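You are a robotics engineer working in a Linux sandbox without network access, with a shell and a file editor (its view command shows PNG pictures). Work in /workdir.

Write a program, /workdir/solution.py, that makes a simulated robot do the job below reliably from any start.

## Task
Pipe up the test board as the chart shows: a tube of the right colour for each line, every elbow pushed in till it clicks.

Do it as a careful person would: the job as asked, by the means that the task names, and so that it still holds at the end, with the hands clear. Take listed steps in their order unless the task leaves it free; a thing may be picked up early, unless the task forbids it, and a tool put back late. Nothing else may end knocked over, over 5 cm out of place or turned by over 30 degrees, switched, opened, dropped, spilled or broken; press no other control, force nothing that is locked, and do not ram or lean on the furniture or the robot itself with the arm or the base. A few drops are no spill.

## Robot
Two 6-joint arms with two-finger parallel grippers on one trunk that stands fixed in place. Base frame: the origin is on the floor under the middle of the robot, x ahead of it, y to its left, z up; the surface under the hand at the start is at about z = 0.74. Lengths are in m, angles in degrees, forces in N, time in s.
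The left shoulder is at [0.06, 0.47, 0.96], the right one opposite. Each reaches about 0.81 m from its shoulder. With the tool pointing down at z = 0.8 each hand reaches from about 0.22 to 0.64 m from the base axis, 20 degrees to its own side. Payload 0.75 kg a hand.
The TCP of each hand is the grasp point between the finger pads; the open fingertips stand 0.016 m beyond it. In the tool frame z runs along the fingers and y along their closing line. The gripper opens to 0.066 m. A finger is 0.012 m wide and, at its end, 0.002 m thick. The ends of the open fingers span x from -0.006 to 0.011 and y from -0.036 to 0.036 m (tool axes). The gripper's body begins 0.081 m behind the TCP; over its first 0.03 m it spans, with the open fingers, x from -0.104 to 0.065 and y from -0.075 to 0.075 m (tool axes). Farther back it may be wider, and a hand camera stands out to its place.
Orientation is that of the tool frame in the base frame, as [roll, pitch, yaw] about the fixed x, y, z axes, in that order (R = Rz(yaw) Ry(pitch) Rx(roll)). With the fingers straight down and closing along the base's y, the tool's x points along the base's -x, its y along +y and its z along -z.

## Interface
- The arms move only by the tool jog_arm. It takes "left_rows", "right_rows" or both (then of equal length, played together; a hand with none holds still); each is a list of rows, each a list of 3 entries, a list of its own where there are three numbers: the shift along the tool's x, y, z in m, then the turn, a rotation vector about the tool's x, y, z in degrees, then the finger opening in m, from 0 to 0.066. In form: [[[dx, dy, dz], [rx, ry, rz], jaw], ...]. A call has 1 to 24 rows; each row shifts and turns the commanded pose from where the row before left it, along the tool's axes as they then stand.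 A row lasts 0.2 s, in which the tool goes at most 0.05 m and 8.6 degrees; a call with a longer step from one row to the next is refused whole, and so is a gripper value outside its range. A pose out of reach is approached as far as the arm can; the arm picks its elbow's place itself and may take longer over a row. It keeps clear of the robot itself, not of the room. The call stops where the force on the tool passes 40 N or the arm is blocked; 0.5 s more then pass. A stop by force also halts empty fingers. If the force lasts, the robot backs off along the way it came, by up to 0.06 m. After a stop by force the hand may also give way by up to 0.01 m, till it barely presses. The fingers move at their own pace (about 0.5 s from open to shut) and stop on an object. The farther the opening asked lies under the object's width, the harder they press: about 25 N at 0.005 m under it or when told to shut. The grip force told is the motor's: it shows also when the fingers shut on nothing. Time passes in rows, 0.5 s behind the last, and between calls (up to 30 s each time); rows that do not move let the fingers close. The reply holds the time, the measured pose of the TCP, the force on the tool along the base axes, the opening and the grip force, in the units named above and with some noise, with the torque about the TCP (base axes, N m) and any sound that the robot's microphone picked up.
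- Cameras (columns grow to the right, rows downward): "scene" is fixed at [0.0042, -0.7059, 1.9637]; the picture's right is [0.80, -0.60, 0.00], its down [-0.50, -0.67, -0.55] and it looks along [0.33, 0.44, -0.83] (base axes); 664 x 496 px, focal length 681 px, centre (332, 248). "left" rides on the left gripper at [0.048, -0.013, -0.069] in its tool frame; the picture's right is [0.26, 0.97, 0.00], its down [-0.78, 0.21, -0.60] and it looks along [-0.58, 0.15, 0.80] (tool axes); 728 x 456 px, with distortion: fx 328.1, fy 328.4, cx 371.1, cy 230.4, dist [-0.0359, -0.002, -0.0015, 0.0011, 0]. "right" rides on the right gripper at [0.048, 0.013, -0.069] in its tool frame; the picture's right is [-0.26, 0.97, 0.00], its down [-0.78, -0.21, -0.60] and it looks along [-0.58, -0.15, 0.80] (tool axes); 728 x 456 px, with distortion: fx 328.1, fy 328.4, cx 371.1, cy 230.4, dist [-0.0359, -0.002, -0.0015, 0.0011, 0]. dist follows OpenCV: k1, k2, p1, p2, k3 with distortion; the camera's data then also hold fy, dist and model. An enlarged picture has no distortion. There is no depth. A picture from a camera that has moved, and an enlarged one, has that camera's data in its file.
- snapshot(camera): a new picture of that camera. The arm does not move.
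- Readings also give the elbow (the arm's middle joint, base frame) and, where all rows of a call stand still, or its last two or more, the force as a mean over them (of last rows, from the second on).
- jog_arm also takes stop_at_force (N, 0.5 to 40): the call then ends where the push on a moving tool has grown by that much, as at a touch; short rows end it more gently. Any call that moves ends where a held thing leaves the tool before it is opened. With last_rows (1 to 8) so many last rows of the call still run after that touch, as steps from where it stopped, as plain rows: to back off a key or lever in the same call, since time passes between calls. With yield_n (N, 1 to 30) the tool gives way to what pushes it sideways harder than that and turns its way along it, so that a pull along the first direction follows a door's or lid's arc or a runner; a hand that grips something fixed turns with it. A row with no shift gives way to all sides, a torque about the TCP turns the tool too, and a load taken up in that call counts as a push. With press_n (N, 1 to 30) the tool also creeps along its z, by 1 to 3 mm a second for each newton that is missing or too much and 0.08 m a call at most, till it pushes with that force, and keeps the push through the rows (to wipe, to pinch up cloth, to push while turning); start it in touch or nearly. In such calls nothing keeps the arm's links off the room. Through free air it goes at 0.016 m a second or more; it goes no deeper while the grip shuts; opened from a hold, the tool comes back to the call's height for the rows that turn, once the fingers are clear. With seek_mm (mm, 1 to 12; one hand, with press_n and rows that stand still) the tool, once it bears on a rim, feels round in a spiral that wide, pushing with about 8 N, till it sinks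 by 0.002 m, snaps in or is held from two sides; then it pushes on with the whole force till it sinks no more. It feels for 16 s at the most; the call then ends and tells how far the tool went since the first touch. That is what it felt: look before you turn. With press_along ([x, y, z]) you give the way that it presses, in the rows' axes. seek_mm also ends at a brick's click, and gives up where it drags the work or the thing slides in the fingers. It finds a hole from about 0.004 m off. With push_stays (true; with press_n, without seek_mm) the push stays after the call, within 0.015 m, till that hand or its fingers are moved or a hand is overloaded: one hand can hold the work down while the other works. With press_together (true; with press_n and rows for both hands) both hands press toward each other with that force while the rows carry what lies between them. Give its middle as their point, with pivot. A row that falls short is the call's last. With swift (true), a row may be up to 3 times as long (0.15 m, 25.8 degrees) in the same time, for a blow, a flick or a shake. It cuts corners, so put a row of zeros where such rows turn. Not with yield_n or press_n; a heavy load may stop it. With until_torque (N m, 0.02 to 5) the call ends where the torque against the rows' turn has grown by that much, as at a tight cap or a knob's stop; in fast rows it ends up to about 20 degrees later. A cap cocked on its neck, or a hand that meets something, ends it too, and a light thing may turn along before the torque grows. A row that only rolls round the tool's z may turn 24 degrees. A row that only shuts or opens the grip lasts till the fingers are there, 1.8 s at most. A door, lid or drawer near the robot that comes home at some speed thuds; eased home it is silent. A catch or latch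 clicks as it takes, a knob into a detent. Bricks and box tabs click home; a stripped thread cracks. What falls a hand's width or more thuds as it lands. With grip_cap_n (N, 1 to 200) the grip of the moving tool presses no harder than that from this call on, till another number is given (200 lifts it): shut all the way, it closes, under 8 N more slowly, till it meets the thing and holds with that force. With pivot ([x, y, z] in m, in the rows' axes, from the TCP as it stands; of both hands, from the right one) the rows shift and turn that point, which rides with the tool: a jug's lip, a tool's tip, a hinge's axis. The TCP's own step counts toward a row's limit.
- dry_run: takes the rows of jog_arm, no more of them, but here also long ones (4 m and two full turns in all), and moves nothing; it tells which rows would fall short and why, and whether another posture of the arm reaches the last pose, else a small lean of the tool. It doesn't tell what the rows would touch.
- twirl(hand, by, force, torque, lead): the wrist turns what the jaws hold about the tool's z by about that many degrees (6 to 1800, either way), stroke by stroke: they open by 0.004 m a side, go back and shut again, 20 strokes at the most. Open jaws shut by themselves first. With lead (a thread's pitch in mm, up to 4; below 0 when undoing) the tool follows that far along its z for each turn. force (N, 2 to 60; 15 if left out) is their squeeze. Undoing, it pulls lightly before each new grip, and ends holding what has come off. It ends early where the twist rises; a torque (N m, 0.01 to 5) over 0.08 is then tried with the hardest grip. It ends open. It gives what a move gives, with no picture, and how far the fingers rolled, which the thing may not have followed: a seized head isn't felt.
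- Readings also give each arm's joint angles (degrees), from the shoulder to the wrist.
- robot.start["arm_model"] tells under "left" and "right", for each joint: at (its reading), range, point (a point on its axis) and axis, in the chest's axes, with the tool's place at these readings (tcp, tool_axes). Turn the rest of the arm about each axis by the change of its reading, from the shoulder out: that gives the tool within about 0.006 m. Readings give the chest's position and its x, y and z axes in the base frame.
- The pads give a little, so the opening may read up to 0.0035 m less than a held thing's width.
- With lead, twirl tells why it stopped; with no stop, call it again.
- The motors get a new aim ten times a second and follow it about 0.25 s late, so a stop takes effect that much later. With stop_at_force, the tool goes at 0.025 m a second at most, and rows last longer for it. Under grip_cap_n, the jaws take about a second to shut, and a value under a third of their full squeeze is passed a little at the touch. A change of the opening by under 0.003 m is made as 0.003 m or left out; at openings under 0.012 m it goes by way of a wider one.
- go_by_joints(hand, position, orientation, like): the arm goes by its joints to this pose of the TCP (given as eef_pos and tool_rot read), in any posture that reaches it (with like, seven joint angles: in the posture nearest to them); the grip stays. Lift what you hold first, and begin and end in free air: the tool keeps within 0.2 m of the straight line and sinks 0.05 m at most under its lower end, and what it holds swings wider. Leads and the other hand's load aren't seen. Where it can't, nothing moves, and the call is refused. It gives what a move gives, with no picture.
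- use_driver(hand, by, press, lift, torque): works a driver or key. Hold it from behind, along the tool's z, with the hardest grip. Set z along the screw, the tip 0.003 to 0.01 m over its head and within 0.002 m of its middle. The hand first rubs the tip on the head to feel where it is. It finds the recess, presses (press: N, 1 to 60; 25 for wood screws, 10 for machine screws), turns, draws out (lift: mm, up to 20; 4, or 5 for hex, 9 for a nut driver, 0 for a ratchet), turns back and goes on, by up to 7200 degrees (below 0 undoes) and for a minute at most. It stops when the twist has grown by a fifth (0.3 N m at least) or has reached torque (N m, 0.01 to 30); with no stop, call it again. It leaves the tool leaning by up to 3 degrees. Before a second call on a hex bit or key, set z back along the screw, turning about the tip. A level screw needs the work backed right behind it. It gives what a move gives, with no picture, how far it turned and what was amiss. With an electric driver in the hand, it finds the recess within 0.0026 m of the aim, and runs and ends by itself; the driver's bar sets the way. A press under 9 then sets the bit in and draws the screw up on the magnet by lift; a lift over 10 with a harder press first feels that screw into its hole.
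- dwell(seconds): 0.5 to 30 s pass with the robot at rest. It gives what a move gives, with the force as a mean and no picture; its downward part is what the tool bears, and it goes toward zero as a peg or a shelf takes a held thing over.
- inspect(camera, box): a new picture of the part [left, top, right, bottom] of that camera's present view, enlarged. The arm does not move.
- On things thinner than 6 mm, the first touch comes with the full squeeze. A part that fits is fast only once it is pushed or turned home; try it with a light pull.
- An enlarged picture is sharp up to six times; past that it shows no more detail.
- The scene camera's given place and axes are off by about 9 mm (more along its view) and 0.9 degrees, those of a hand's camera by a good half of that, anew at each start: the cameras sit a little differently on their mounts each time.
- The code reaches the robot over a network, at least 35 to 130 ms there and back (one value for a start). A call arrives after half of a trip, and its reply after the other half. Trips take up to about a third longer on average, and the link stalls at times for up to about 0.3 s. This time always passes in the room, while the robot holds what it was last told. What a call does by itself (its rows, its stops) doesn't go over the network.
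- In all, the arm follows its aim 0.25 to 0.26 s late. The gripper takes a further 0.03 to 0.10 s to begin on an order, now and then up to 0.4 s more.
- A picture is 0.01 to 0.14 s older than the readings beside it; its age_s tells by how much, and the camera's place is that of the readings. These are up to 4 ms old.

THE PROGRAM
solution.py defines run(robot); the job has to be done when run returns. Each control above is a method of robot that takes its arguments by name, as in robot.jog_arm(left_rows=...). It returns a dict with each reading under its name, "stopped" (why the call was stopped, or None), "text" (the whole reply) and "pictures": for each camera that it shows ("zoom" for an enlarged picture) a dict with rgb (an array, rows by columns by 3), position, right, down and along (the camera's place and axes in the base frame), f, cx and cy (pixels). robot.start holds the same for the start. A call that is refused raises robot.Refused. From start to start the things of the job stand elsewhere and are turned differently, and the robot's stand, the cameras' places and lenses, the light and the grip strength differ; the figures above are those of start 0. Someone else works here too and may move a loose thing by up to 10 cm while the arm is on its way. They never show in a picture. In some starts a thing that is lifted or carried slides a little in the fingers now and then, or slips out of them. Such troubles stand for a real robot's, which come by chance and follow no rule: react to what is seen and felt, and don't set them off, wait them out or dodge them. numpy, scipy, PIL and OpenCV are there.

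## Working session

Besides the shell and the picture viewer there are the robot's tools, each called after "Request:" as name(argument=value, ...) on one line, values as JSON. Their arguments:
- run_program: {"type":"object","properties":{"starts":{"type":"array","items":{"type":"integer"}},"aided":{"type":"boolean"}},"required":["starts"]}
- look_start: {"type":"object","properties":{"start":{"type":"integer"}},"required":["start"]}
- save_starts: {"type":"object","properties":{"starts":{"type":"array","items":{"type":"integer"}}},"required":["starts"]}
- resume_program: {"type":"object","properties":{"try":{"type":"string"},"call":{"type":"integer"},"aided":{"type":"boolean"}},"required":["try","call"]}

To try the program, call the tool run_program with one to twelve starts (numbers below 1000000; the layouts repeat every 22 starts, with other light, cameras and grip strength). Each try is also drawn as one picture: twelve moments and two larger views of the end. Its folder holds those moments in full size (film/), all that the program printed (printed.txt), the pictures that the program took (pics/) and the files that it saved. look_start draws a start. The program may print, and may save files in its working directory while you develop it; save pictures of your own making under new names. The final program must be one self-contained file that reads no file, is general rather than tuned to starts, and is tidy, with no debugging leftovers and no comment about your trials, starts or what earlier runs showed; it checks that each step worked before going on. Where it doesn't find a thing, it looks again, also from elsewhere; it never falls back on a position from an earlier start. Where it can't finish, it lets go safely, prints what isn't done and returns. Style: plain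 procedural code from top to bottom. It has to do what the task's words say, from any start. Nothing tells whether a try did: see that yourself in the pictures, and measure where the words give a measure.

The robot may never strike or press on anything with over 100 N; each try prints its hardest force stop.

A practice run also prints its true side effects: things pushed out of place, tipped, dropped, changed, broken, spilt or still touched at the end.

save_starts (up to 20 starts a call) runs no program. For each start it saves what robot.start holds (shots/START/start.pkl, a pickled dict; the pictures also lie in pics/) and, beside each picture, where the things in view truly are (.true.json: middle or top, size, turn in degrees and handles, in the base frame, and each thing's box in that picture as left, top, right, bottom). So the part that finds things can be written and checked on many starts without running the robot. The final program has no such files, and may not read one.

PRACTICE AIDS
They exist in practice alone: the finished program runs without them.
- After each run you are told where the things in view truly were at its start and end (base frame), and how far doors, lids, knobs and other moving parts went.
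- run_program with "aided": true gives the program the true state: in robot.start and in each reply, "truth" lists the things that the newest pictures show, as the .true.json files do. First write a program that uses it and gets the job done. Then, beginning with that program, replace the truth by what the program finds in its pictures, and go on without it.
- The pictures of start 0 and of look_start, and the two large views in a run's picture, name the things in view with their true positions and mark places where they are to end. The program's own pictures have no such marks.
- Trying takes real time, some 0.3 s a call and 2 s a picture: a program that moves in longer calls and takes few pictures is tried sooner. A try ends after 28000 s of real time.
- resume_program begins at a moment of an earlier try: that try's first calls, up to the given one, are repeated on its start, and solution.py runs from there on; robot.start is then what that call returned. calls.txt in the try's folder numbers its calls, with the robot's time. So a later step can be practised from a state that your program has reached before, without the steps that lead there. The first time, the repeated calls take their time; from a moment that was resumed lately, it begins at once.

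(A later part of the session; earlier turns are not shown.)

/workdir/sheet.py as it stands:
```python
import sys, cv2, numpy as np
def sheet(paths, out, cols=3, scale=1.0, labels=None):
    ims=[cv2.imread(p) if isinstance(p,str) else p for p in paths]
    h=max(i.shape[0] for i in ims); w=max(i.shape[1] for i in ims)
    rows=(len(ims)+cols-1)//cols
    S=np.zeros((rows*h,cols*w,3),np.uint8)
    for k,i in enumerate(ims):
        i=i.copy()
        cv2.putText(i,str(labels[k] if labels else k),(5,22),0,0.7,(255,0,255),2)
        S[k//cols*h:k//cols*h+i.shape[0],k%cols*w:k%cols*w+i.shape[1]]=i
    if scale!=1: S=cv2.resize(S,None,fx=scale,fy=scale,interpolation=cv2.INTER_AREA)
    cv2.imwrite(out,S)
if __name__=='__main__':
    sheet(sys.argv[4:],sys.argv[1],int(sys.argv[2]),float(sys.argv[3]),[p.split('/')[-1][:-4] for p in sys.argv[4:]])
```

View /workdir/tmp/s1.png

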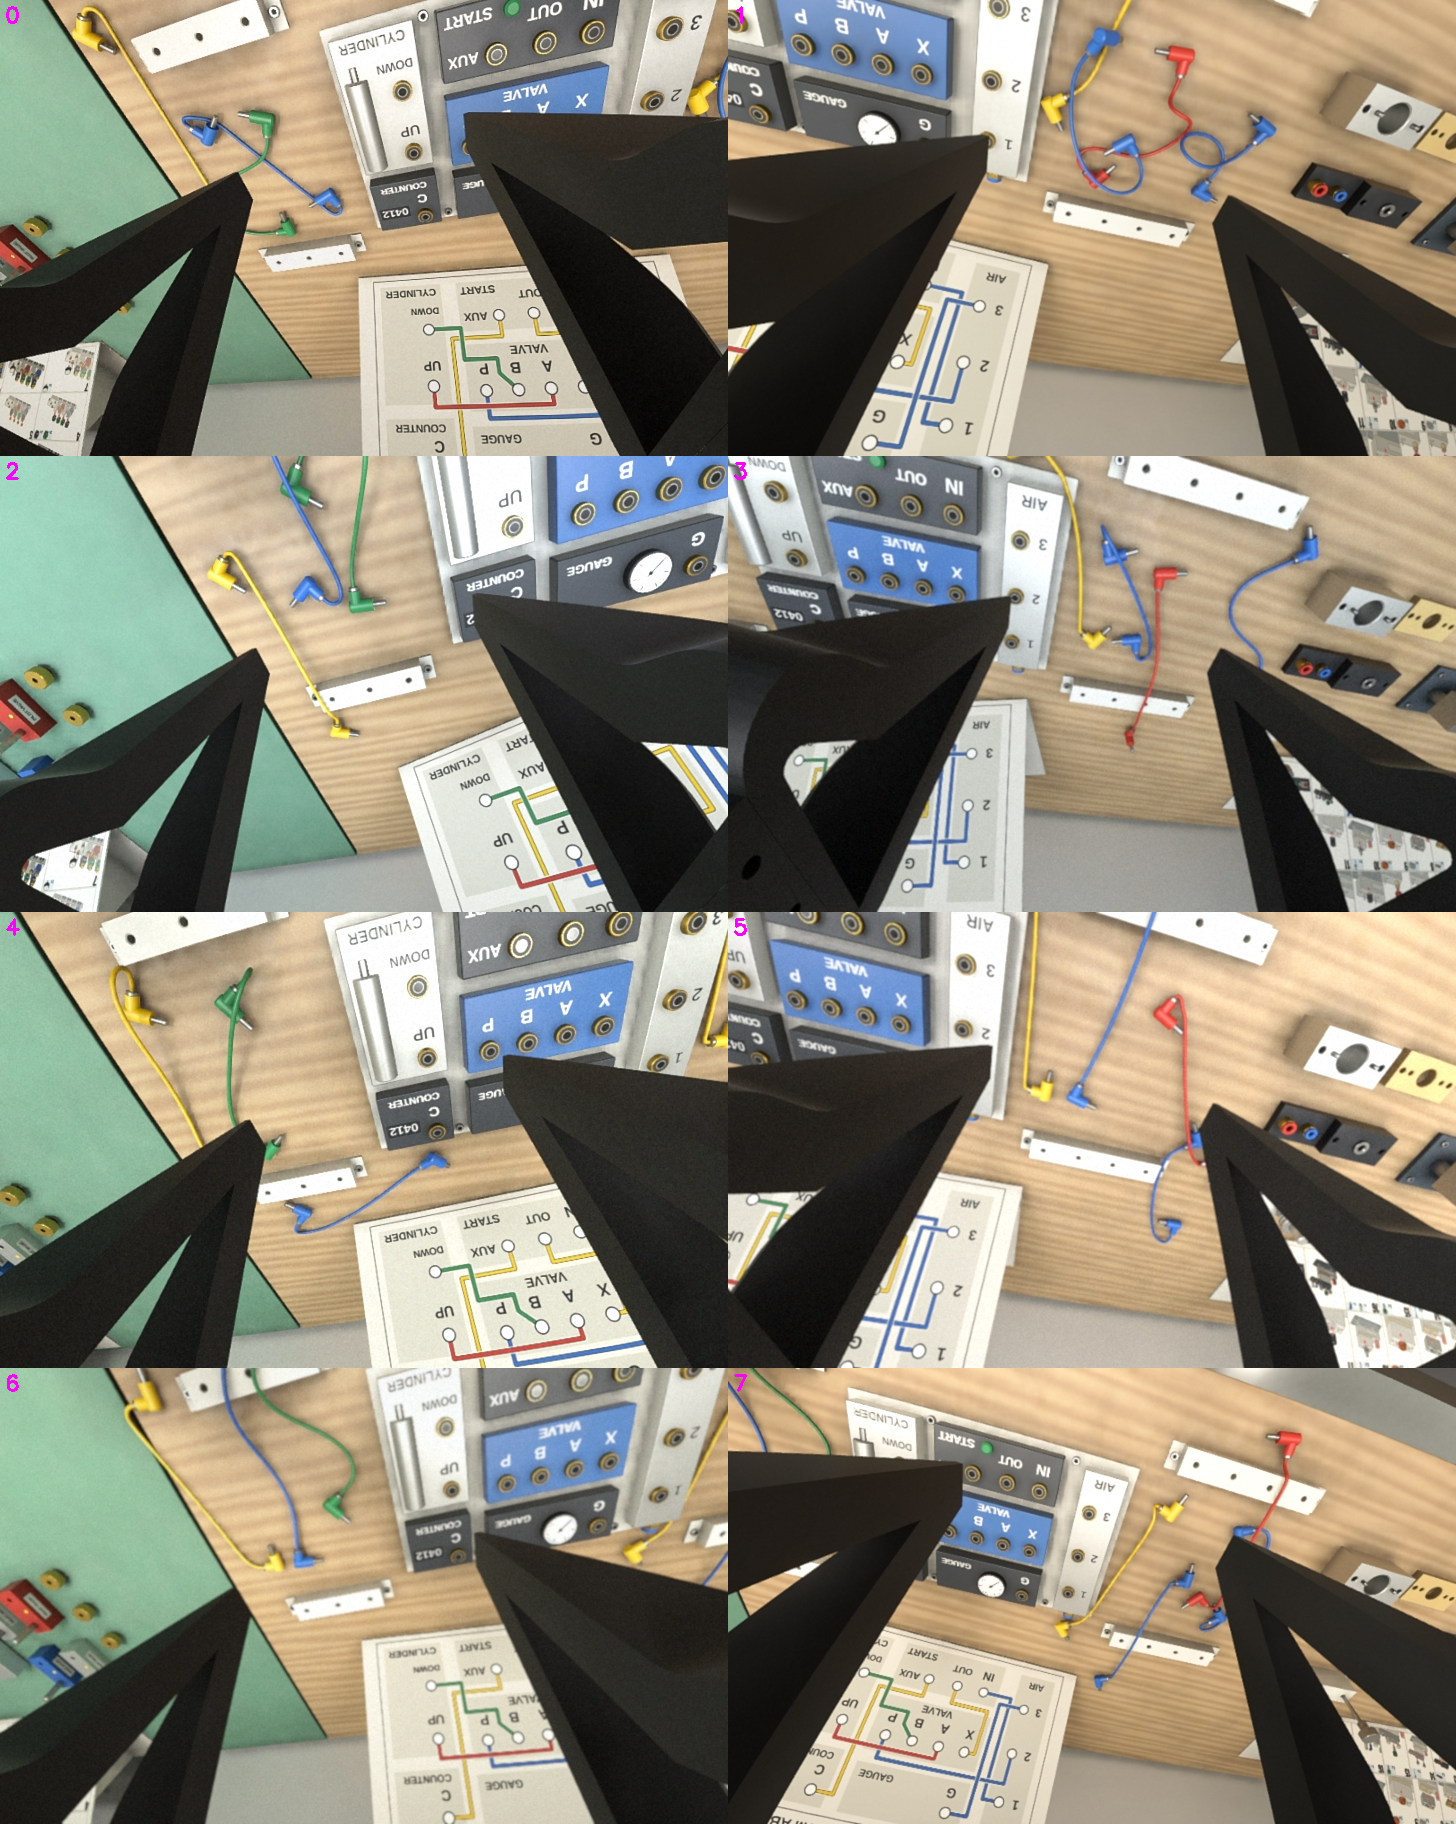

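```bash
cd /workdir; cat > solution.py <<'E'
import numpy as np, time, os, pickle
from scipy.spatial.transform import Rotation as Ro
np.set_printoptions(precision=4,suppress=True,linewidth=200)
def pose(r,h):
    return np.array(r[h+'_eef_pos']),Ro.from_euler('xyz',r[h+'_tool_rot'],degrees=True).as_matrix()
def rows(p0,R0,p1,R1,jaw):
    rv=Ro.from_matrix(R0.T@R1).as_rotvec(); n=int(max(np.linalg.norm(p1-p0)/0.045,np.degrees(np.linalg.norm(rv))/8,1))+1
    out=[];R=R0
    for i in range(n):
        out.append([list(map(float,R.T@(p1-p0)/n)),list(map(float,np.degrees(rv/n))),jaw]); R=R@Ro.from_rotvec(rv/n).as_matrix()
    return out
def run(robot):
    print(os.getcwd(), os.listdir('.'), [a for a in dir(robot) if not a.startswith('_')])
    r=robot.start
    cmd={h:pose(r,h) for h in ['left','right']}
    def go(h,p,rpy,jaw=0.066):
        R=Ro.from_euler('xyz',rpy,degrees=True).as_matrix(); p=np.array(p)
        t=time.time()
        r=robot.jog_arm(**{h+'_rows':rows(*cmd[h],p,R,jaw)}); cmd[h]=(p,R)
        print('GO',h,p,rpy,'real',time.time()-t,list(r['pictures'].keys())); print(r['text']); return r
    t=time.time()
    r=robot.inspect(camera='scene',box=[350,30,560,270]); print(r['text'],time.time()-t); print({k:(v if k!='rgb' else v.shape) for k,v in r['pictures']['zoom'].items()})
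    r=robot.inspect(camera='left',box=[310,30,430,105]); print({k:(v if k!='rgb' else v.shape) for k,v in r['pictures']['zoom'].items()})
    r=robot.inspect(camera='scene',box=[140,50,280,180])
    go('left',[0.36,0.25,0.95],[180,0,180])
    go('right',[0.36,-0.12,0.92],[180,20,180])
    r=robot.snapshot(camera='right')
    go('right',[0.40,-0.12,0.90],[180,0,180],0.0)
    r=robot.snapshot(camera='right')
    r=robot.inspect(camera='right',box=[250,100,500,260])
    go('right',[0.45,-0.12,0.95],[180,0,180],0.066)
    r=robot.snapshot(camera='right')
    go('left',[0.33,0.32,0.82],[180,0,180])
    r=robot.snapshot(camera='left')
    r=robot.snapshot(camera='scene')
    r=robot.inspect(camera='scene',box=[140,50,280,180])
    print(robot.dry_run(left_rows=[[[-0.3,-0.4,0],[0,0,0],0.066]]))
    print(robot.dwell(seconds=1)['text'])
E
```

```text
(no output)
```

Request:
run_program(starts=[0], aided=true)

```text
start 0: the program ran to its end; ended at 9 s after 17 calls; force stops 0; side effects: none; picture: runs/003_start0/film.png
truly, at the start (base frame, m): blue air tube middle [0.59, 0.162, 0.755]; blue elbow middle [0.464, 0.187, 0.747], turned -103.0 degrees; blue elbow middle [0.702, 0.181, 0.747], turned 42.0 degrees; blue air tube middle [0.623, -0.318, 0.755]; blue elbow middle [0.51, -0.368, 0.746], turned -91.0 degrees; blue elbow middle [0.713, -0.34, 0.748], turned -103.0 degrees; blue air tube middle [0.485, 0.333, 0.743]; blue elbow middle [0.365, 0.323, 0.746], turned -82.0 degrees; blue elbow middle [0.588, 0.337, 0.747], turned -123.0 degrees; yellow air tube middle [0.415, 0.147, 0.751]; yellow elbow middle [0.34, 0.103, 0.751], turned -102.0 degrees; yellow elbow middle [0.541, 0.141, 0.746], turned 57.0 degrees; yellow air tube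 middle [0.535, -0.459, 0.744]; yellow elbow middle [0.409, -0.478, 0.747], turned -74.0 degrees; yellow elbow middle [0.586, -0.426, 0.746], turned -85.0 degrees; red air tube middle [0.641, 0.212, 0.753]
truly, at the end (base frame, m): blue air tube middle [0.59, 0.162, 0.755]; blue elbow middle [0.464, 0.187, 0.747], turned -103.0 degrees; blue elbow middle [0.702, 0.181, 0.747], turned 42.0 degrees; blue air tube middle [0.623, -0.318, 0.755]; blue elbow middle [0.51, -0.368, 0.746], turned -91.0 degrees; blue elbow middle [0.713, -0.34, 0.748], turned -103.0 degrees; blue air tube middle [0.485, 0.333, 0.743]; blue elbow middle [0.365, 0.323, 0.746], turned -82.0 degrees; blue elbow middle [0.588, 0.337, 0.747], turned -123.0 degrees; yellow air tube middle [0.415, 0.147, 0.751]; yellow elbow middle [0.34, 0.103, 0.751], turned -102.0 degrees; yellow elbow middle [0.541, 0.141, 0.746], turned 57.0 degrees; yellow air tube middle [0.535, -0.459, 0.744]; yellow elbow middle [0.409, -0.478, 0.747], turned -74.0 degrees; yellow elbow middle [0.586, -0.426, 0.746], turned -85.0 degrees; red air tube middle [0.641, 0.212, 0.753]
ntre': [0.713, -0.34, 0.748], 'size': [0.013, 0.026, 0.037], 'yaw': -103.0, 'tilt': 90, 'foot_top_z': [0.739, 0.756]}, {'name': 'blue air tube', 'centre': [0.485, 0.333, 0.743], 'corners': [[0.378, 0.313, 0.745], [0.382, 0.305, 0.745], [0.588, 0.357, 0.747], [0.588, 0.361, 0.745]], 'top_z': 0.747}, {'name': 'blue elbow', 'centre': [0.365, 0.323, 0.746], 'size': [0.013, 0.026, 0.037], 'yaw': -82.0, 'tilt': 90, 'foot_top_z': [0.739, 0.753]}, {'name': 'blue elbow', 'centre': [0.588, 0.337, 0.747], 'size': [0.013, 0.026, 0.037], 'yaw': -123.0, 'tilt': 90, 'foot_top_z': [0.74, 0.754]}, {'name': 'yellow air tube', 'centre': [0.415, 0.147, 0.751], 'corners':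 [[0.326, 0.135, 0.757], [0.326, 0.112, 0.752], [0.529, 0.153, 0.747], [0.529, 0.153, 0.747]], 'top_z': 0.763}, {'name': 'yellow elbow', 'centre': [0.34, 0.103, 0.751], 'size': [0.013, 0.026, 0.037], 'yaw': -102.0, 'tilt': 92, 'foot_top_z': [0.743, 0.759]}, {'name': 'yellow elbow', 'centre': [0.541, 0.141, 0.746], 'size': [0.013, 0.026, 0.037], 'yaw': 57.0, 'tilt': 74, 'foot_top_z': [0.733, 0.76]}, {'name': 'yellow air tube', 'centre': [0.535, -0.459, 0.744], 'corners': [[0.426, -0.481, 0.749], [0.426, -0.481, 0.749], [0.617, -0.447, 0.745], [0.607, -0.424, 0.746]], 'top_z': 0.749}, {'name': 'yellow elbow', 'centre': [0.409, -0.478, 0.747], 'size': [0.013, 0.026, 0.037], 'yaw': -74.0, 'tilt': 74, 'foot_top_z': [0.735, 0.759]}, {'name': 'yellow elbow', 'centre': [0.586, -0.426, 0.746], 'size': [0.013, 0.026, 0.037], 'yaw': -85.0, 'tilt': 74, 'foot_top_z': [0.733, 0.76]}, {'name': 'red air tube', 'centre': [0.641, 0.212, 0.753], 'corners': [[0.531, 0.211, 0.748], [0.531, 0.211, 0.748], [0.72, 0.214, 0.744], [0.713, 0.237, 0.751]], 'top_z': 0.763}], 'pictures': {}}
t: 9.2
left_eef_pos: [0.3324, 0.3152, 0.8223]
left_tool_rot: [-179.5, 0.5, 179.9]
left_ft_force: [0.7, -0.6, 3.8]
left_mean force: [0.94, -0.96, 4.26]
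left_moment: [0.11, 0.14, -0.04]
left_opening: 0.0661
left_grasp_force: 0.2
left_joint angles: [29.5, 9.9, 0.0, 128.2, 0.4, 41.2, 29.0]
left_elbow: [0.1561, 0.416, 1.2451]
right_eef_pos: [0.4493, -0.1203, 0.9502]
right_tool_rot: [179.9, 0.4, -179.9]
right_ft_force: [-12.0, -10.3, -3.0]
right_mean force: [-12.14, -11.25, -2.98]
right_moment: [0.11, -0.31, -0.02]
right_opening: 0.0658
right_grasp_force: 0.1
right_joint angles: [42.0, 35.6, 0.0, 58.1, -0.2, 86.0, 41.9]
right_elbow: [0.2259, -0.321, 1.169]
chest position: [-0.0001, 0.0, 0.9601]
chest axes: [[1.0, 0.0, 0.0], [0.0, 1.0, 0.0], [0.0, 0.0, 1.0]]
```

```bash
cd /workdir; ls -R runs/003_start0 | head -80; cut -c1-400 runs/003_start0/printed.txt | head -150; cat runs/003_start0/calls.txt | cut -c1-200
```

```text
runs/003_start0:
calls.txt
film
film.png
pics
printed.txt
solution.py

runs/003_start0/film:
00_0s.png
01_0s.png
02_6s.png
03_6s.png
04_6s.png
05_6s.png
06_7s.png
07_7s.png
08_7s.png
09_7s.png
10_9s.png
11_9s.png

runs/003_start0/pics:
000_left.json
000_left.png
000_right.json
000_right.png
000_scene.json
000_scene.png
001_zoom.json
001_zoom.png
002_zoom.json
002_zoom.png
003_zoom.json
003_zoom.png
006_right.json
006_right.png
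008_right.json
008_right.png
009_zoom.json
009_zoom.png
012_right.json
012_right.png
014_left.json
014_left.png
015_scene.json
015_scene.png
016_zoom.json
016_zoom.png
/workdir/runs/003_start0 ['.link', 'solution.py', 'printed.txt', 'pics'] ['Refused', 'start']
2.07 times; it has an f, cx and cy of its own 0.47388434410095215
{'position': array([ 0.0042, -0.7059,  1.9637]), 'right': array([ 0.8005, -0.5994,  0.    ]), 'down': array([-0.4996, -0.6672, -0.5524]), 'along': array([ 0.3311,  0.4422, -0.8336]), 'f': 1408.2, 'cx': 77.8, 'cy': 450.5, 'age_s': 0.03, 'rgb': (496, 664, 3)}
{'position': array([0.2844, 0.1065, 1.0615]), 'right': array([-0.2519,  0.9676,  0.016 ]), 'down': array([0.7828, 0.1941, 0.5912]), 'along': array([ 0.569 ,  0.1615, -0.8063]), 'f': 1929.0, 'cx': 371.3, 'cy': 1192.7, 'age_s': 0.024, 'rgb': (453, 728, 3)}
GO left [0.36 0.25 0.95] [180, 0, 180] real 0.6482863426208496 []
t: 1.7
left_eef_pos: [0.3609, 0.2475, 0.948]
left_tool_rot: [179.7, -0.6, -179.8]
left_ft_force: [11.0, -8.0, 0.4]
left_moment: [0.19, 0.25, -0.01]
left_opening: 0.0661
left_grasp_force: 0.0
left_joint angles: [36.4, 6.8, 0.0, 103.3, 0.2, 70.5, 36.4]
left_elbow: [0.1361, 0.4141, 1.2511]
right_eef_pos: [0.3629, -0.2047, 1.0041]
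right_tool_rot: [-179.5, -0.8, -179.9]
right_ft_force: [-0.9, -1.3, -0.4]
right_moment: [0.02, -0.27, 0.06]
right_opening: 0.0661
right_grasp_force: 0.1
right_joint angles: [41.2, 9.6, 0.0, 88.5, 0.2, 82.9, 41.0]
right_elbow: [0.142, -0.398, 1.2459]
left joints allow a turn about the tool's z of: [210.0, -140.0]
chest position: [-0.0001, 0.0, 0.9601]
chest axes: [[1.0, 0.0, 0.0], [0.0, 1.0, 0.0], [0.0, 0.0, 1.0]]
GO right [ 0.36 -0.12  0.92] [180, 20, 180] real 0.49423789978027344 []
t: 2.9
left_eef_pos: [0.3607, 0.2477, 0.9478]
left_tool_rot: [179.8, -0.5, -179.9]
left_ft_force: [10.0, -7.9, -0.5]
left_moment: [0.19, 0.26, 0.03]
left_opening: 0.0661
left_grasp_force: 0.1
left_joint angles: [36.4, 6.7, 0.0, 103.5, 0.2, 70.4, 36.4]
left_elbow: [0.1361, 0.4141, 1.2511]
right_eef_pos: [0.361, -0.119, 0.9253]
right_tool_rot: [179.5, 19.9, 179.8]
right_ft_force: [-0.4, -0.1, 3.8]
right_moment: [-0.13, 0.16, -0.11]
right_opening: 0.0661
right_grasp_force: 0.1
right_joint angles: [56.3, 16.8, 0.0, 96.2, -19.4, 56.9, 65.5]
right_elbow: [0.1401, -0.351, 1.2301]
right joints allow a turn about the tool's z of: [110.0, -240.0]
chest position: [-0.0001, 0.0, 0.9601]
chest axes: [[1.0, 0.0, 0.0], [0.0, 1.0, 0.0], [0.0, 0.0, 1.0]]
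GO right [ 0.4  -0.12  0.9 ] [180, 0, 180] real 0.9333388805389404 []
t: 4.6
left_eef_pos: [0.3605, 0.2478, 0.9478]
left_tool_rot: [179.8, -0.5, -179.9]
left_ft_force: [8.7, -5.9, 0.1]
left_moment: [0.14, 0.23, 0.01]
left_opening: 0.0661
left_grasp_force: 0.0
left_joint angles: [36.4, 6.7, 0.0, 103.5, 0.2, 70.4, 36.4]
left_elbow: [0.1361, 0.4141, 1.2511]
right_eef_pos: [0.401, -0.1209, 0.9014]
right_tool_rot: [180.0, 0.5, 179.9]
right_ft_force: [-10.4, -11.3, -1.5]
right_moment: [0.19, -0.28, 0.02]
right_opening: 0.0
right_grasp_force: 17.6
right_joint angles: [45.8, 29.8, 0.0, 77.6, -0.4, 72.3, 46.0]
right_elbow: [0.2001, -0.326, 1.1909]
right joints allow a turn about the tool's z of: [130.0, -220.0]
chest position: [-0.0001, 0.0, 0.9601]
chest axes: [[1.0, 0.0, 0.0], [0.0, 1.0, 0.0], [0.0, 0.0, 1.0]]
GO right [ 0.45 -0.12  0.95] [180, 0, 180] real 0.36584973335266113 []
t: 5.7
left_eef_pos: [0.3604, 0.2479, 0.9478]
left_tool_rot: [179.8, -0.5, -179.9]
left_ft_force: [8.3, -5.7, -0.2]
left_moment: [0.16, 0.2, 0.01]
left_opening: 0.0661
left_grasp_force: 0.0
left_joint angles: [36.4, 6.6, 0.0, 103.6, 0.2, 70.3, 36.4]
left_elbow: [0.1361, 0.4141, 1.2511]
right_eef_pos: [0.4487, -0.1211, 0.9493]
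right_tool_rot: [180.0, 0.4, -179.9]
right_ft_force: [-12.7, -11.4, -3.2]
right_moment: [0.06, -0.26, -0.01]
right_opening: 0.0658
right_grasp_force: 0.1
right_joint angles: [42.0, 35.3, 0.0, 58.8, -0.3, 85.6, 41.9]
right_elbow: [0.2252, -0.3209, 1.17]
right joints allow a turn about the tool's z of: [130.0, -210.0]
chest position: [-0.0001, 0.0, 0.9601]
chest axes: [[1.0, 0.0, 0.0], [0.0, 1.0, 0.0], [0.0, 0.0, 1.0]]
GO left [0.33 0.32 0.82] [180, 0, 180] real 0.62241530418396 []
t: 7.3
left_eef_pos: [0.3324, 0.3148, 0.8233]
left_tool_rot: [-179.5, 0.5, 180.0]
left_ft_force: [2.3, -2.2, 4.3]
left_moment: [0.13, 0.13, -0.02]
left_opening: 0.0661
left_grasp_force: 0.1
left_joint angles: [29.5, 9.9, 0.0, 128.0, 0.3, 41.4, 29.2]
left_elbow: [0.1561, 0.416, 1.2451]
right_eef_pos: [0.4492, -0.1204, 0.9501]
right_tool_rot: [180.0, 0.4, -179.9]
right_ft_force: [-13.3, -11.8, -4.2]
right_moment: [0.12, -0.31, 0.03]
right_opening: 0.0658
right_grasp_force: 0.0
right_joint angles: [42.0, 35.5, 0.0, 58.2, -0.2, 86.0, 41.9]
right_elbow: [0.2259, -0.321, 1.169]
left joints allow a turn about the tool's z of: [200.0, -140.0]
chest position: [-0.0001, 0.0, 0.9601]
chest axes: [[1.0, 0.0, 0.0], [0.0, 1.0, 0.0], [0.0, 0.0, 1.0]]
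{'stopped': None, 'text': 'left hand would fall short: row 1 (row 1: joint 2 at its end (1 is at the shoulder); short by 0.195 m and 0.0 degrees; no clear posture reaches the last pose from here)', 'left hand would fall short': 'row 1 (row 1: joint 2 at its end (1 is at the shoulder); short by 0.195 m and 0.0 degrees; no clear posture reaches the last pose from here)', 'truth': [{'name': 'blue air
t: 9.2
left_eef_pos: [0.3324, 0.3152, 0.8223]
left_tool_rot: [-179.5, 0.5, 179.9]
left_ft_force: [0.7, -0.6, 3.8]
left_mean force: [0.94, -0.96, 4.26]
left_moment: [0.11, 0.14, -0.04]
left_opening: 0.0661
left_grasp_force: 0.2
left_joint angles: [29.5, 9.9, 0.0, 128.2, 0.4, 41.2, 29.0]
left_elbow: [0.1561, 0.416, 1.2451]
right_eef_pos: [0.4493, -0.1203, 0.9502]
right_tool_rot: [179.9, 0.4, -179.9]
right_ft_force: [-12.0, -10.3, -3.0]
right_mean force: [-12.14, -11.25, -2.98]
right_moment: [0.11, -0.31, -0.02]
right_opening: 0.0658
right_grasp_force: 0.1
right_joint angles: [42.0, 35.6, 0.0, 58.1, -0.2, 86.0, 41.9]
right_elbow: [0.2259, -0.321, 1.169]
chest position: [-0.0001, 0.0, 0.9601]
chest axes: [[1.0, 0.0, 0.0], [0.0, 1.0, 0.0], [0.0, 0.0, 1.0]]
1 0.1 s inspect
2 0.1 s inspect
3 0.2 s inspect
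4 1.7 s jog_arm
5 2.9 s jog_arm
6 2.9 s snapshot
7 4.6 s jog_arm
8 4.7 s snapshot
9 4.7 s inspect
10 5.7 s jog_arm
11 6.0 s snapshot
12 7.3 s jog_arm
13 7.4 s snapshot
14 7.5 s snapshot
15 7.6 s inspect
16 7.6 s dry_run
17 9.2 s dwell
```

View /workdir/runs/003_start0/film.png

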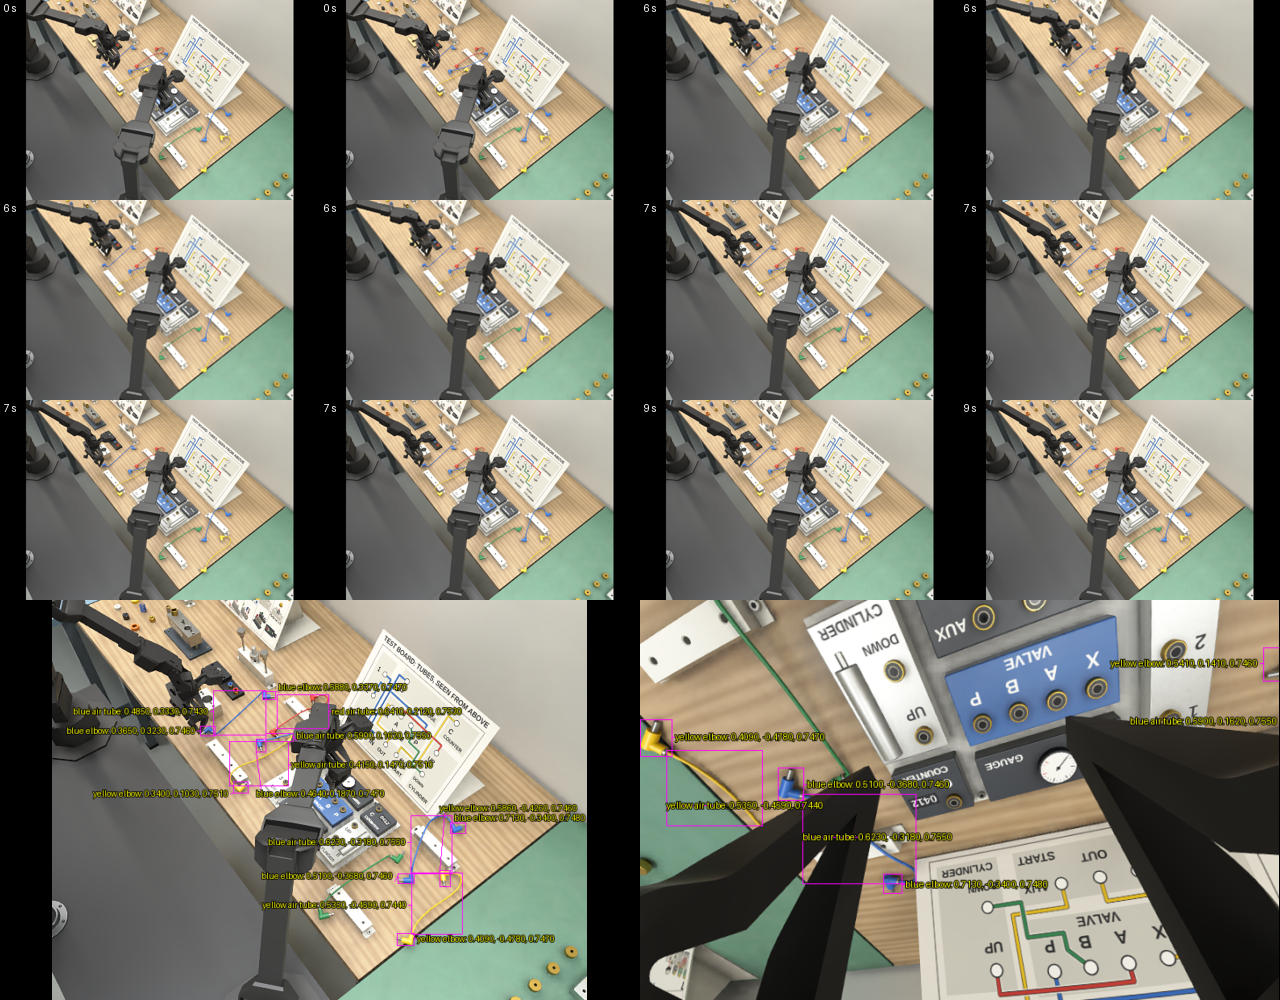

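```bash
cd /workdir; P=runs/003_start0/pics; python3 sheet.py tmp/s1.png 2 1.0 $P/001_zoom.png $P/002_zoom.png $P/006_right.png $P/008_right.png $P/009_zoom.png $P/014_left.png $P/003_zoom.png $P/016_zoom.png
```

```text
(no output)
```

View /workdir/tmp/s1.png

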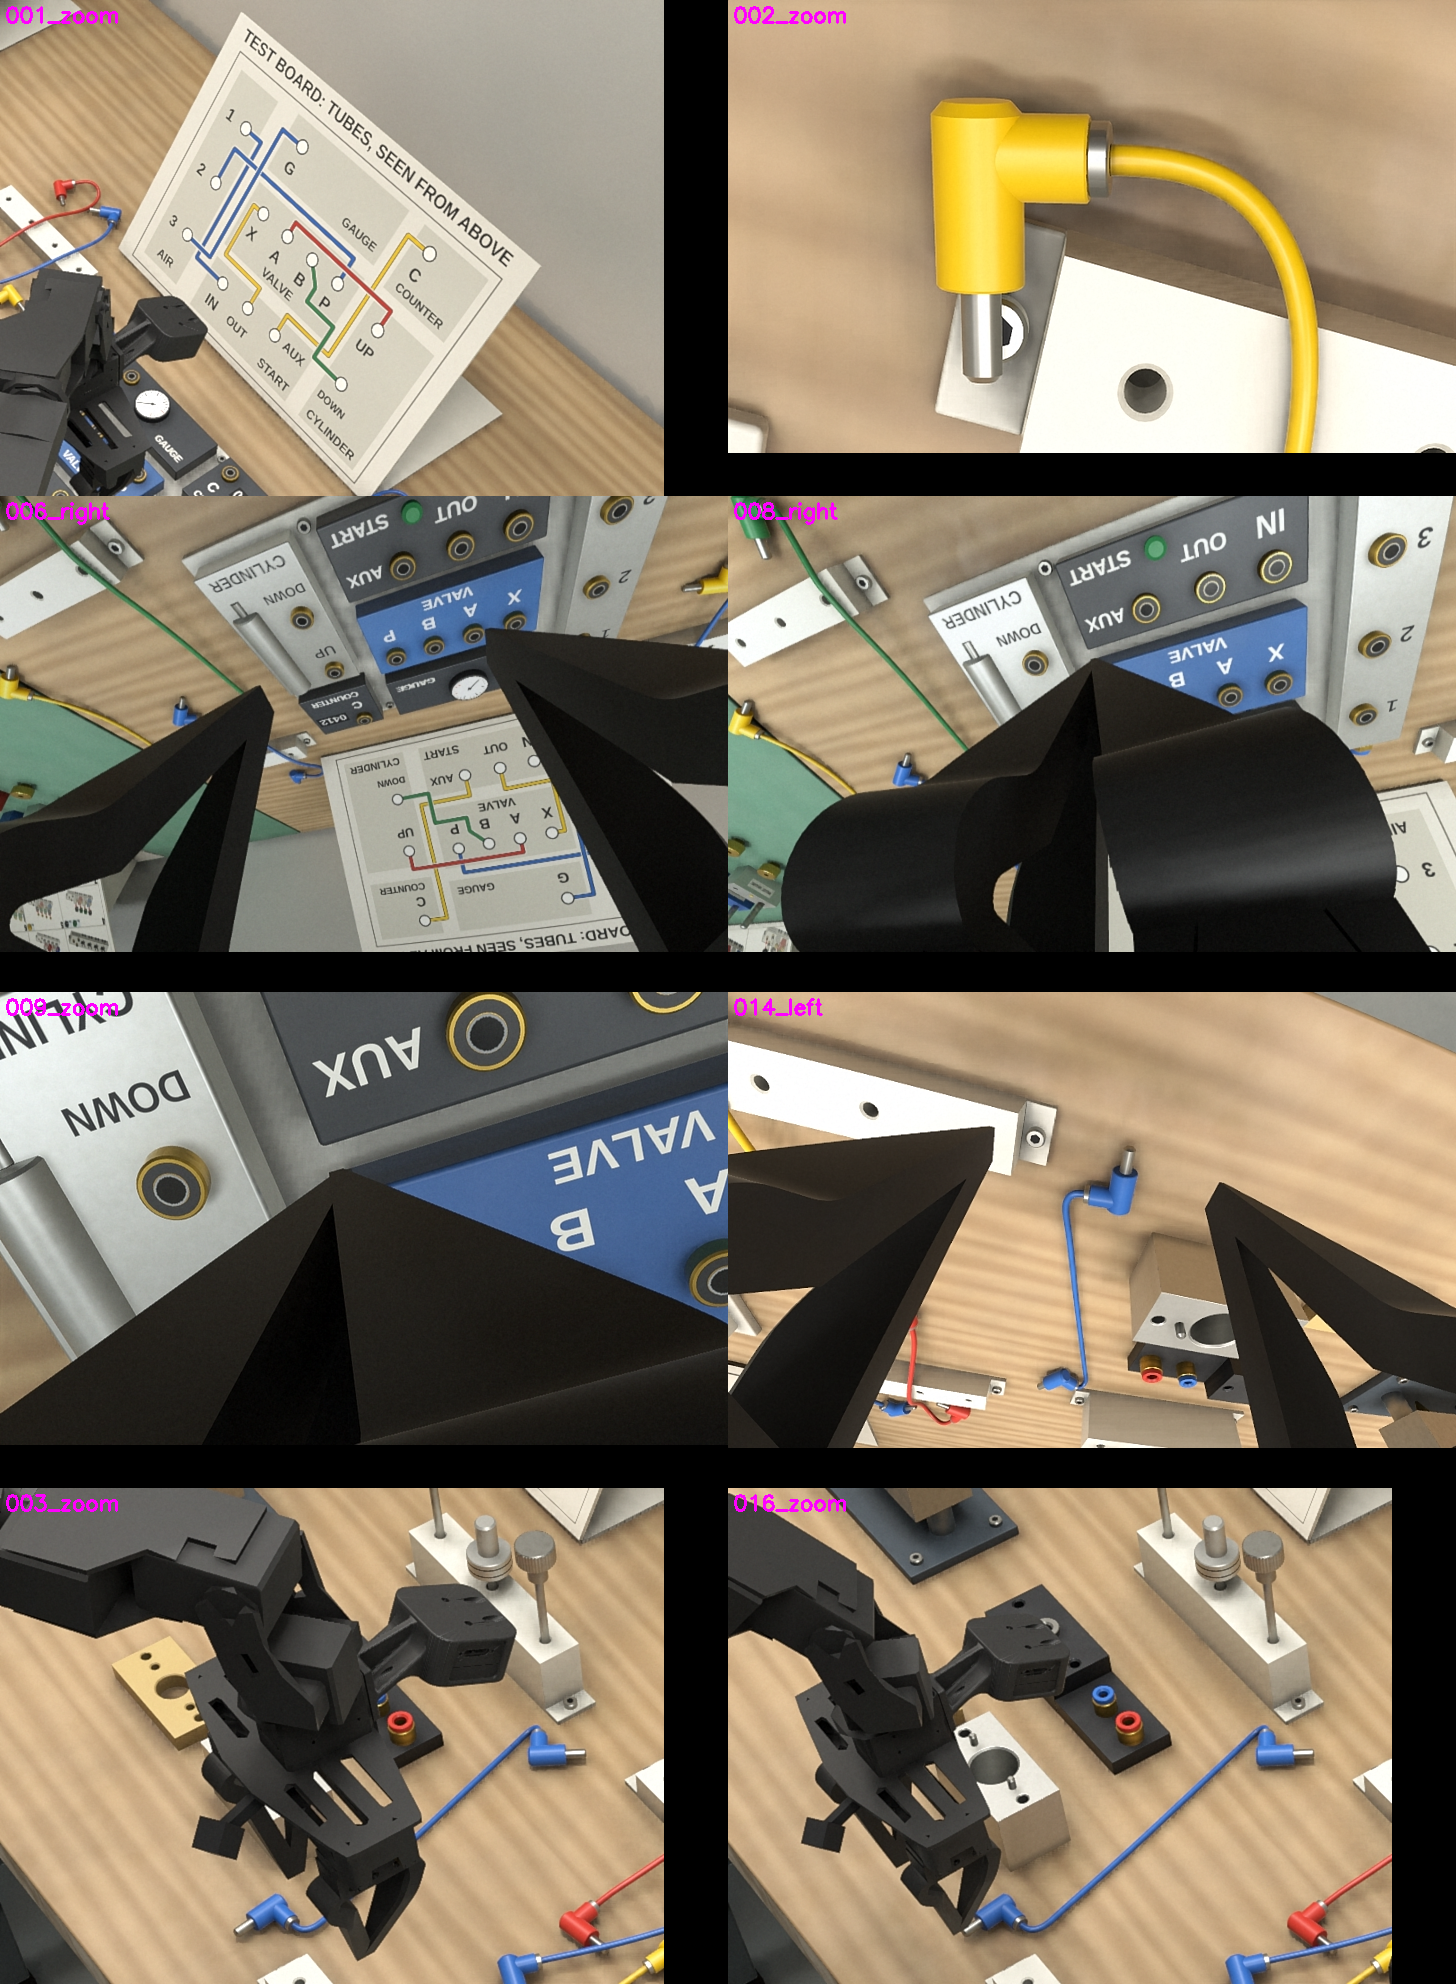

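```bash
mkdir -p /workdir/dev; cd /workdir; cat > dev/kin.py <<'E'
import numpy as np, pickle, cv2
from scipy.spatial.transform import Rotation as Ro
np.set_printoptions(precision=4,suppress=True,linewidth=200)
SIDE={'left':-1,'right':1}
SH={'left':np.array([0.06,0.47,0.96]),'right':np.array([0.06,-0.47,0.96])}
LO=np.radians([-175,-104,2,-175,-105,-175]); HI=np.radians([175,70,178,175,126,175])
def Rz(a): c,s=np.cos(a),np.sin(a); return np.array([[c,-s,0],[s,c,0],[0,0,1.]])
def Ry(a): c,s=np.cos(a),np.sin(a); return np.array([[c,0,s],[0,1.,0],[-s,0,c]])
def Rx(a): c,s=np.cos(a),np.sin(a); return np.array([[1.,0,0],[0,c,-s],[0,s,c]])
def T(R=np.eye(3),p=(0,0,0)):
    M=np.eye(4); M[:3,:3]=R; M[:3,3]=p; return M
def inv(M): return T(M[:3,:3].T,-M[:3,:3].T@M[:3,3])
UP=np.array([0.05955,0,0.3]); L1=np.linalg.norm(UP); A1=np.arctan2(UP[0],UP[2]); L2=0.3; L3=0.1997
def fk(h,q):
    s=SIDE[h]; B=Rz(s*q[0]); F=B@Ry(q[1]+q[2]); R=F@Rz(s*q[3])@Ry(q[4])@Rz(s*q[5])
    return T(R,SH[h]+B@Ry(q[1])@UP+F[:,2]*L2+R[:,2]*L3)
def ik(h,M,flip=False):
    s=SIDE[h]; w=M[:3,3]-M[:3,2]*L3-SH[h]; d=np.linalg.norm(w)
    if d>L1+L2-0.001: return None
    az=np.arctan2(w[1],w[0]); e=np.arccos((d*d-L1*L1-L2*L2)/(2*L1*L2))
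    a=np.arctan2(np.hypot(w[0],w[1]),w[2])-np.arctan2(L2*np.sin(e),L1+L2*np.cos(e))
    q2=a-A1; q3=e+A1
    W=(Rz(az)@Ry(q2+q3)).T@M[:3,:3]
    g=-1 if flip else 1
    q=np.array([s*az,q2,q3,s*np.arctan2(g*W[1,2],g*W[0,2]),g*np.arccos(np.clip(W[2,2],-1,1)),s*np.arctan2(g*W[2,1],-g*W[2,0])])
    return q if np.all(q>LO) and np.all(q<HI) else None
def joints(r,h): return np.radians(np.delete(r[h+'_joint angles'],2))
def pose(r,h): return T(Ro.from_euler('xyz',r[h+'_tool_rot'],degrees=True).as_matrix(),r[h+'_eef_pos'])
def campose(p):
    R=np.array([p['right'],p['down'],p['along']]).T; u,_,v=np.linalg.svd(R); return T(u@v,p['position'])
def diff(A,B):
    return (B[:3,3]-A[:3,3])*1000, np.degrees(Ro.from_matrix(B[:3,:3]@A[:3,:3].T).as_rotvec())
def jrows(h,cmd,M,jaw):
    q0=ik(h,cmd); q1=ik(h,M)
    n=1
    while True:
        P=[cmd]+[fk(h,q0+(q1-q0)*(i+1)/n) for i in range(n)]
        D=[inv(a)@b for a,b in zip(P,P[1:])]
        rows=[[d[:3,3].tolist(),np.degrees(Ro.from_matrix(d[:3,:3]).as_rotvec()).tolist(),jaw] for d in D]
        if all(np.linalg.norm(r[0])<0.045 and np.linalg.norm(r[1])<8.3 for r in rows): return rows
        n+=1
class Rig:
    def __init__(s,robot):
        s.robot=robot; s.r=robot.start; s.cmd={h:pose(s.r,h) for h in SIDE}; s.jaw={h:s.r[h+'_opening'] for h in SIDE}
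        s.jaw={h:min(max(v,0),0.066) for h,v in s.jaw.items()}
    def go(s,h,M,jaw=None,wait=0,**kw):
        if jaw is not None: s.jaw[h]=jaw
        rows=jrows(h,s.cmd[h],M,s.jaw[h])+[[[0,0,0],[0,0,0],s.jaw[h]]]*wait
        for i in range(0,len(rows),24): s.r=s.robot.jog_arm(**{h+'_rows':rows[i:i+24]},**kw)
        s.cmd[h]=M; return s.r
CAM={'left':T(np.array([[0.2558,0.9667,0],[-0.7757,0.2053,-0.5968],[-0.5769,0.1527,0.8024]]).T,[0.048,-0.013,-0.069]),
     'right':T(np.array([[-0.2558,0.9667,0],[-0.7757,-0.2053,-0.5968],[-0.5769,-0.1527,0.8024]]).T,[0.048,0.013,-0.069])}
def tool(h,p,tilt,az,roll):
    "tilt from straight down toward azimuth az; roll 0 has the camera side underneath"
    return T(Rz(np.radians(az))@Ry(np.pi-np.radians(tilt))@Rz(np.radians(roll)),p)
E
cat > solution.py <<'E'
import sys; sys.path.insert(0,'/workdir/dev')
from kin import *
def run(robot):
    g=Rig(robot); rng=np.random.default_rng(1); log=[]
    B=np.array([0.45,-0.05,0.77])
    for h in ['right','left']:
        o='left' if h=='right' else 'right'
        g.go(o,tool(o,[0.3,-0.42*SIDE[o],1.05],10,0,0))
        n=0
        while n<30:
            az=SIDE[h]*45+rng.uniform(-90,90); M=tool(h,[0,0,0],rng.uniform(0,50),az,rng.uniform(-180,180))
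            C=M@CAM[h]
            d=C[:3,2]-0.4*C[:3,1]; d/=np.linalg.norm(d)
            if d[2]>-0.6: continue
            M[:3,3]=B+rng.normal(0,0.02,3)*[1,1,0]-d*rng.uniform(0.2,0.33)-C[:3,3]
            q=ik(h,M)
            if q is None or abs(q[4])<0.4 or M[2,3]<0.88 or M[0,3]>0.56 or abs(q[5])>2.8: continue
            qc=ik(h,g.cmd[h])
            if np.abs(q-qc).max()>2.0: continue
            if min(fk(h,qc+(q-qc)*t)[2,3] for t in np.linspace(0,1,9))<0.87 or max(fk(h,qc+(q-qc)*t)[0,3] for t in np.linspace(0,1,9))>0.58: continue
            r=g.go(h,M,wait=2); s=robot.snapshot(camera=h); n+=1
            print(h,n,r['stopped'],diff(M,pose(r,h)),diff(fk(h,joints(r,h)),pose(r,h)),(inv(pose(r,h))@campose(s['pictures'][h]))[:3,3],list(s.keys()) if n==1 else '')
            log.append((h,M,{k:v for k,v in r.items() if k!='pictures'},s['pictures'][h]))
    pickle.dump(log,open('log.pkl','wb'))
E
cd dev; python3 -c "
from kin import *
for i in range(4):
    d=pickle.load(open(f'../shots/{i}/start.pkl','rb'))
    for h in SIDE:
        q=joints(d,h); print(diff(fk(h,q),pose(d,h)), np.degrees(ik(h,pose(d,h))-q), diff(CAM[h],inv(pose(d,h))@campose(d['pictures'][h])))
"
```

```text
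(array([ 0.2999,  0.0712, -0.0432]), array([ 0.013 , -0.0171,  0.0956])) [-0.0272  0.0265 -0.0313 -0.0204  0.0046  0.0709] (array([-0.4131, -0.3834, -1.2992]), array([0.014 , 0.0105, 0.0212]))
(array([ 0.1649, -0.0996,  0.178 ]), array([-0.0096,  0.0207, -0.0964])) [-0.0298  0.0209 -0.0626  0.0076  0.0637  0.0655] (array([ 0.008 , -0.5275,  1.1471]), array([-0.0345,  0.0276, -0.041 ]))
(array([ 0.2431,  0.3162, -0.6055]), array([0.0269, 0.033 , 0.1018])) [-0.0539  0.0357  0.0653  0.0001 -0.0584  0.048 ] (array([ 0.8136,  0.4508, -1.2279]), array([-0.0518,  0.0154, -0.0136]))
(array([ 0.2019, -0.1221, -0.2327]), array([-0.0434, -0.024 , -0.0927])) [-0.0101  0.0225  0.0096 -0.0439 -0.0118  0.0844] (array([-0.1566, -0.0849,  0.8344]), array([-0.0843,  0.0577,  0.0038]))
(array([-0.2353, -0.3804, -0.1279]), array([-0.0784, -0.0277, -0.0034])) [ 0.0439 -0.0236  0.0571  0.0281 -0.112   0.039 ] (array([ 0.49  ,  0.0918, -1.359 ]), array([-0.074 , -0.0871, -0.0628]))
(array([ 0.1094,  0.0584, -0.4712]), array([-0.0254, -0.065 , -0.0965])) [ 0.0245  0.0116  0.0743 -0.0549 -0.1273  0.1304] (array([-0.11  , -0.0315,  0.6642]), array([-0.0453, -0.0683, -0.0712]))
(array([-0.0913, -0.4629, -0.2838]), array([-0.0385,  0.0185,  0.003 ])) [ 0.036   0.0435 -0.0067  0.0418 -0.0486  0.0359] (array([ 0.0396,  1.2764, -1.3668]), array([ 0.0438, -0.0535, -0.044 ]))
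(array([ 0.4438, -0.1019, -0.2507]), array([ 0.0072, -0.0646, -0.0966])) [-0.0326  0.0216  0.0162 -0.0378 -0.0902  0.0694] (array([-0.2362,  0.0546,  1.156 ]), array([ 0.0519,  0.0057, -0.0617]))
```

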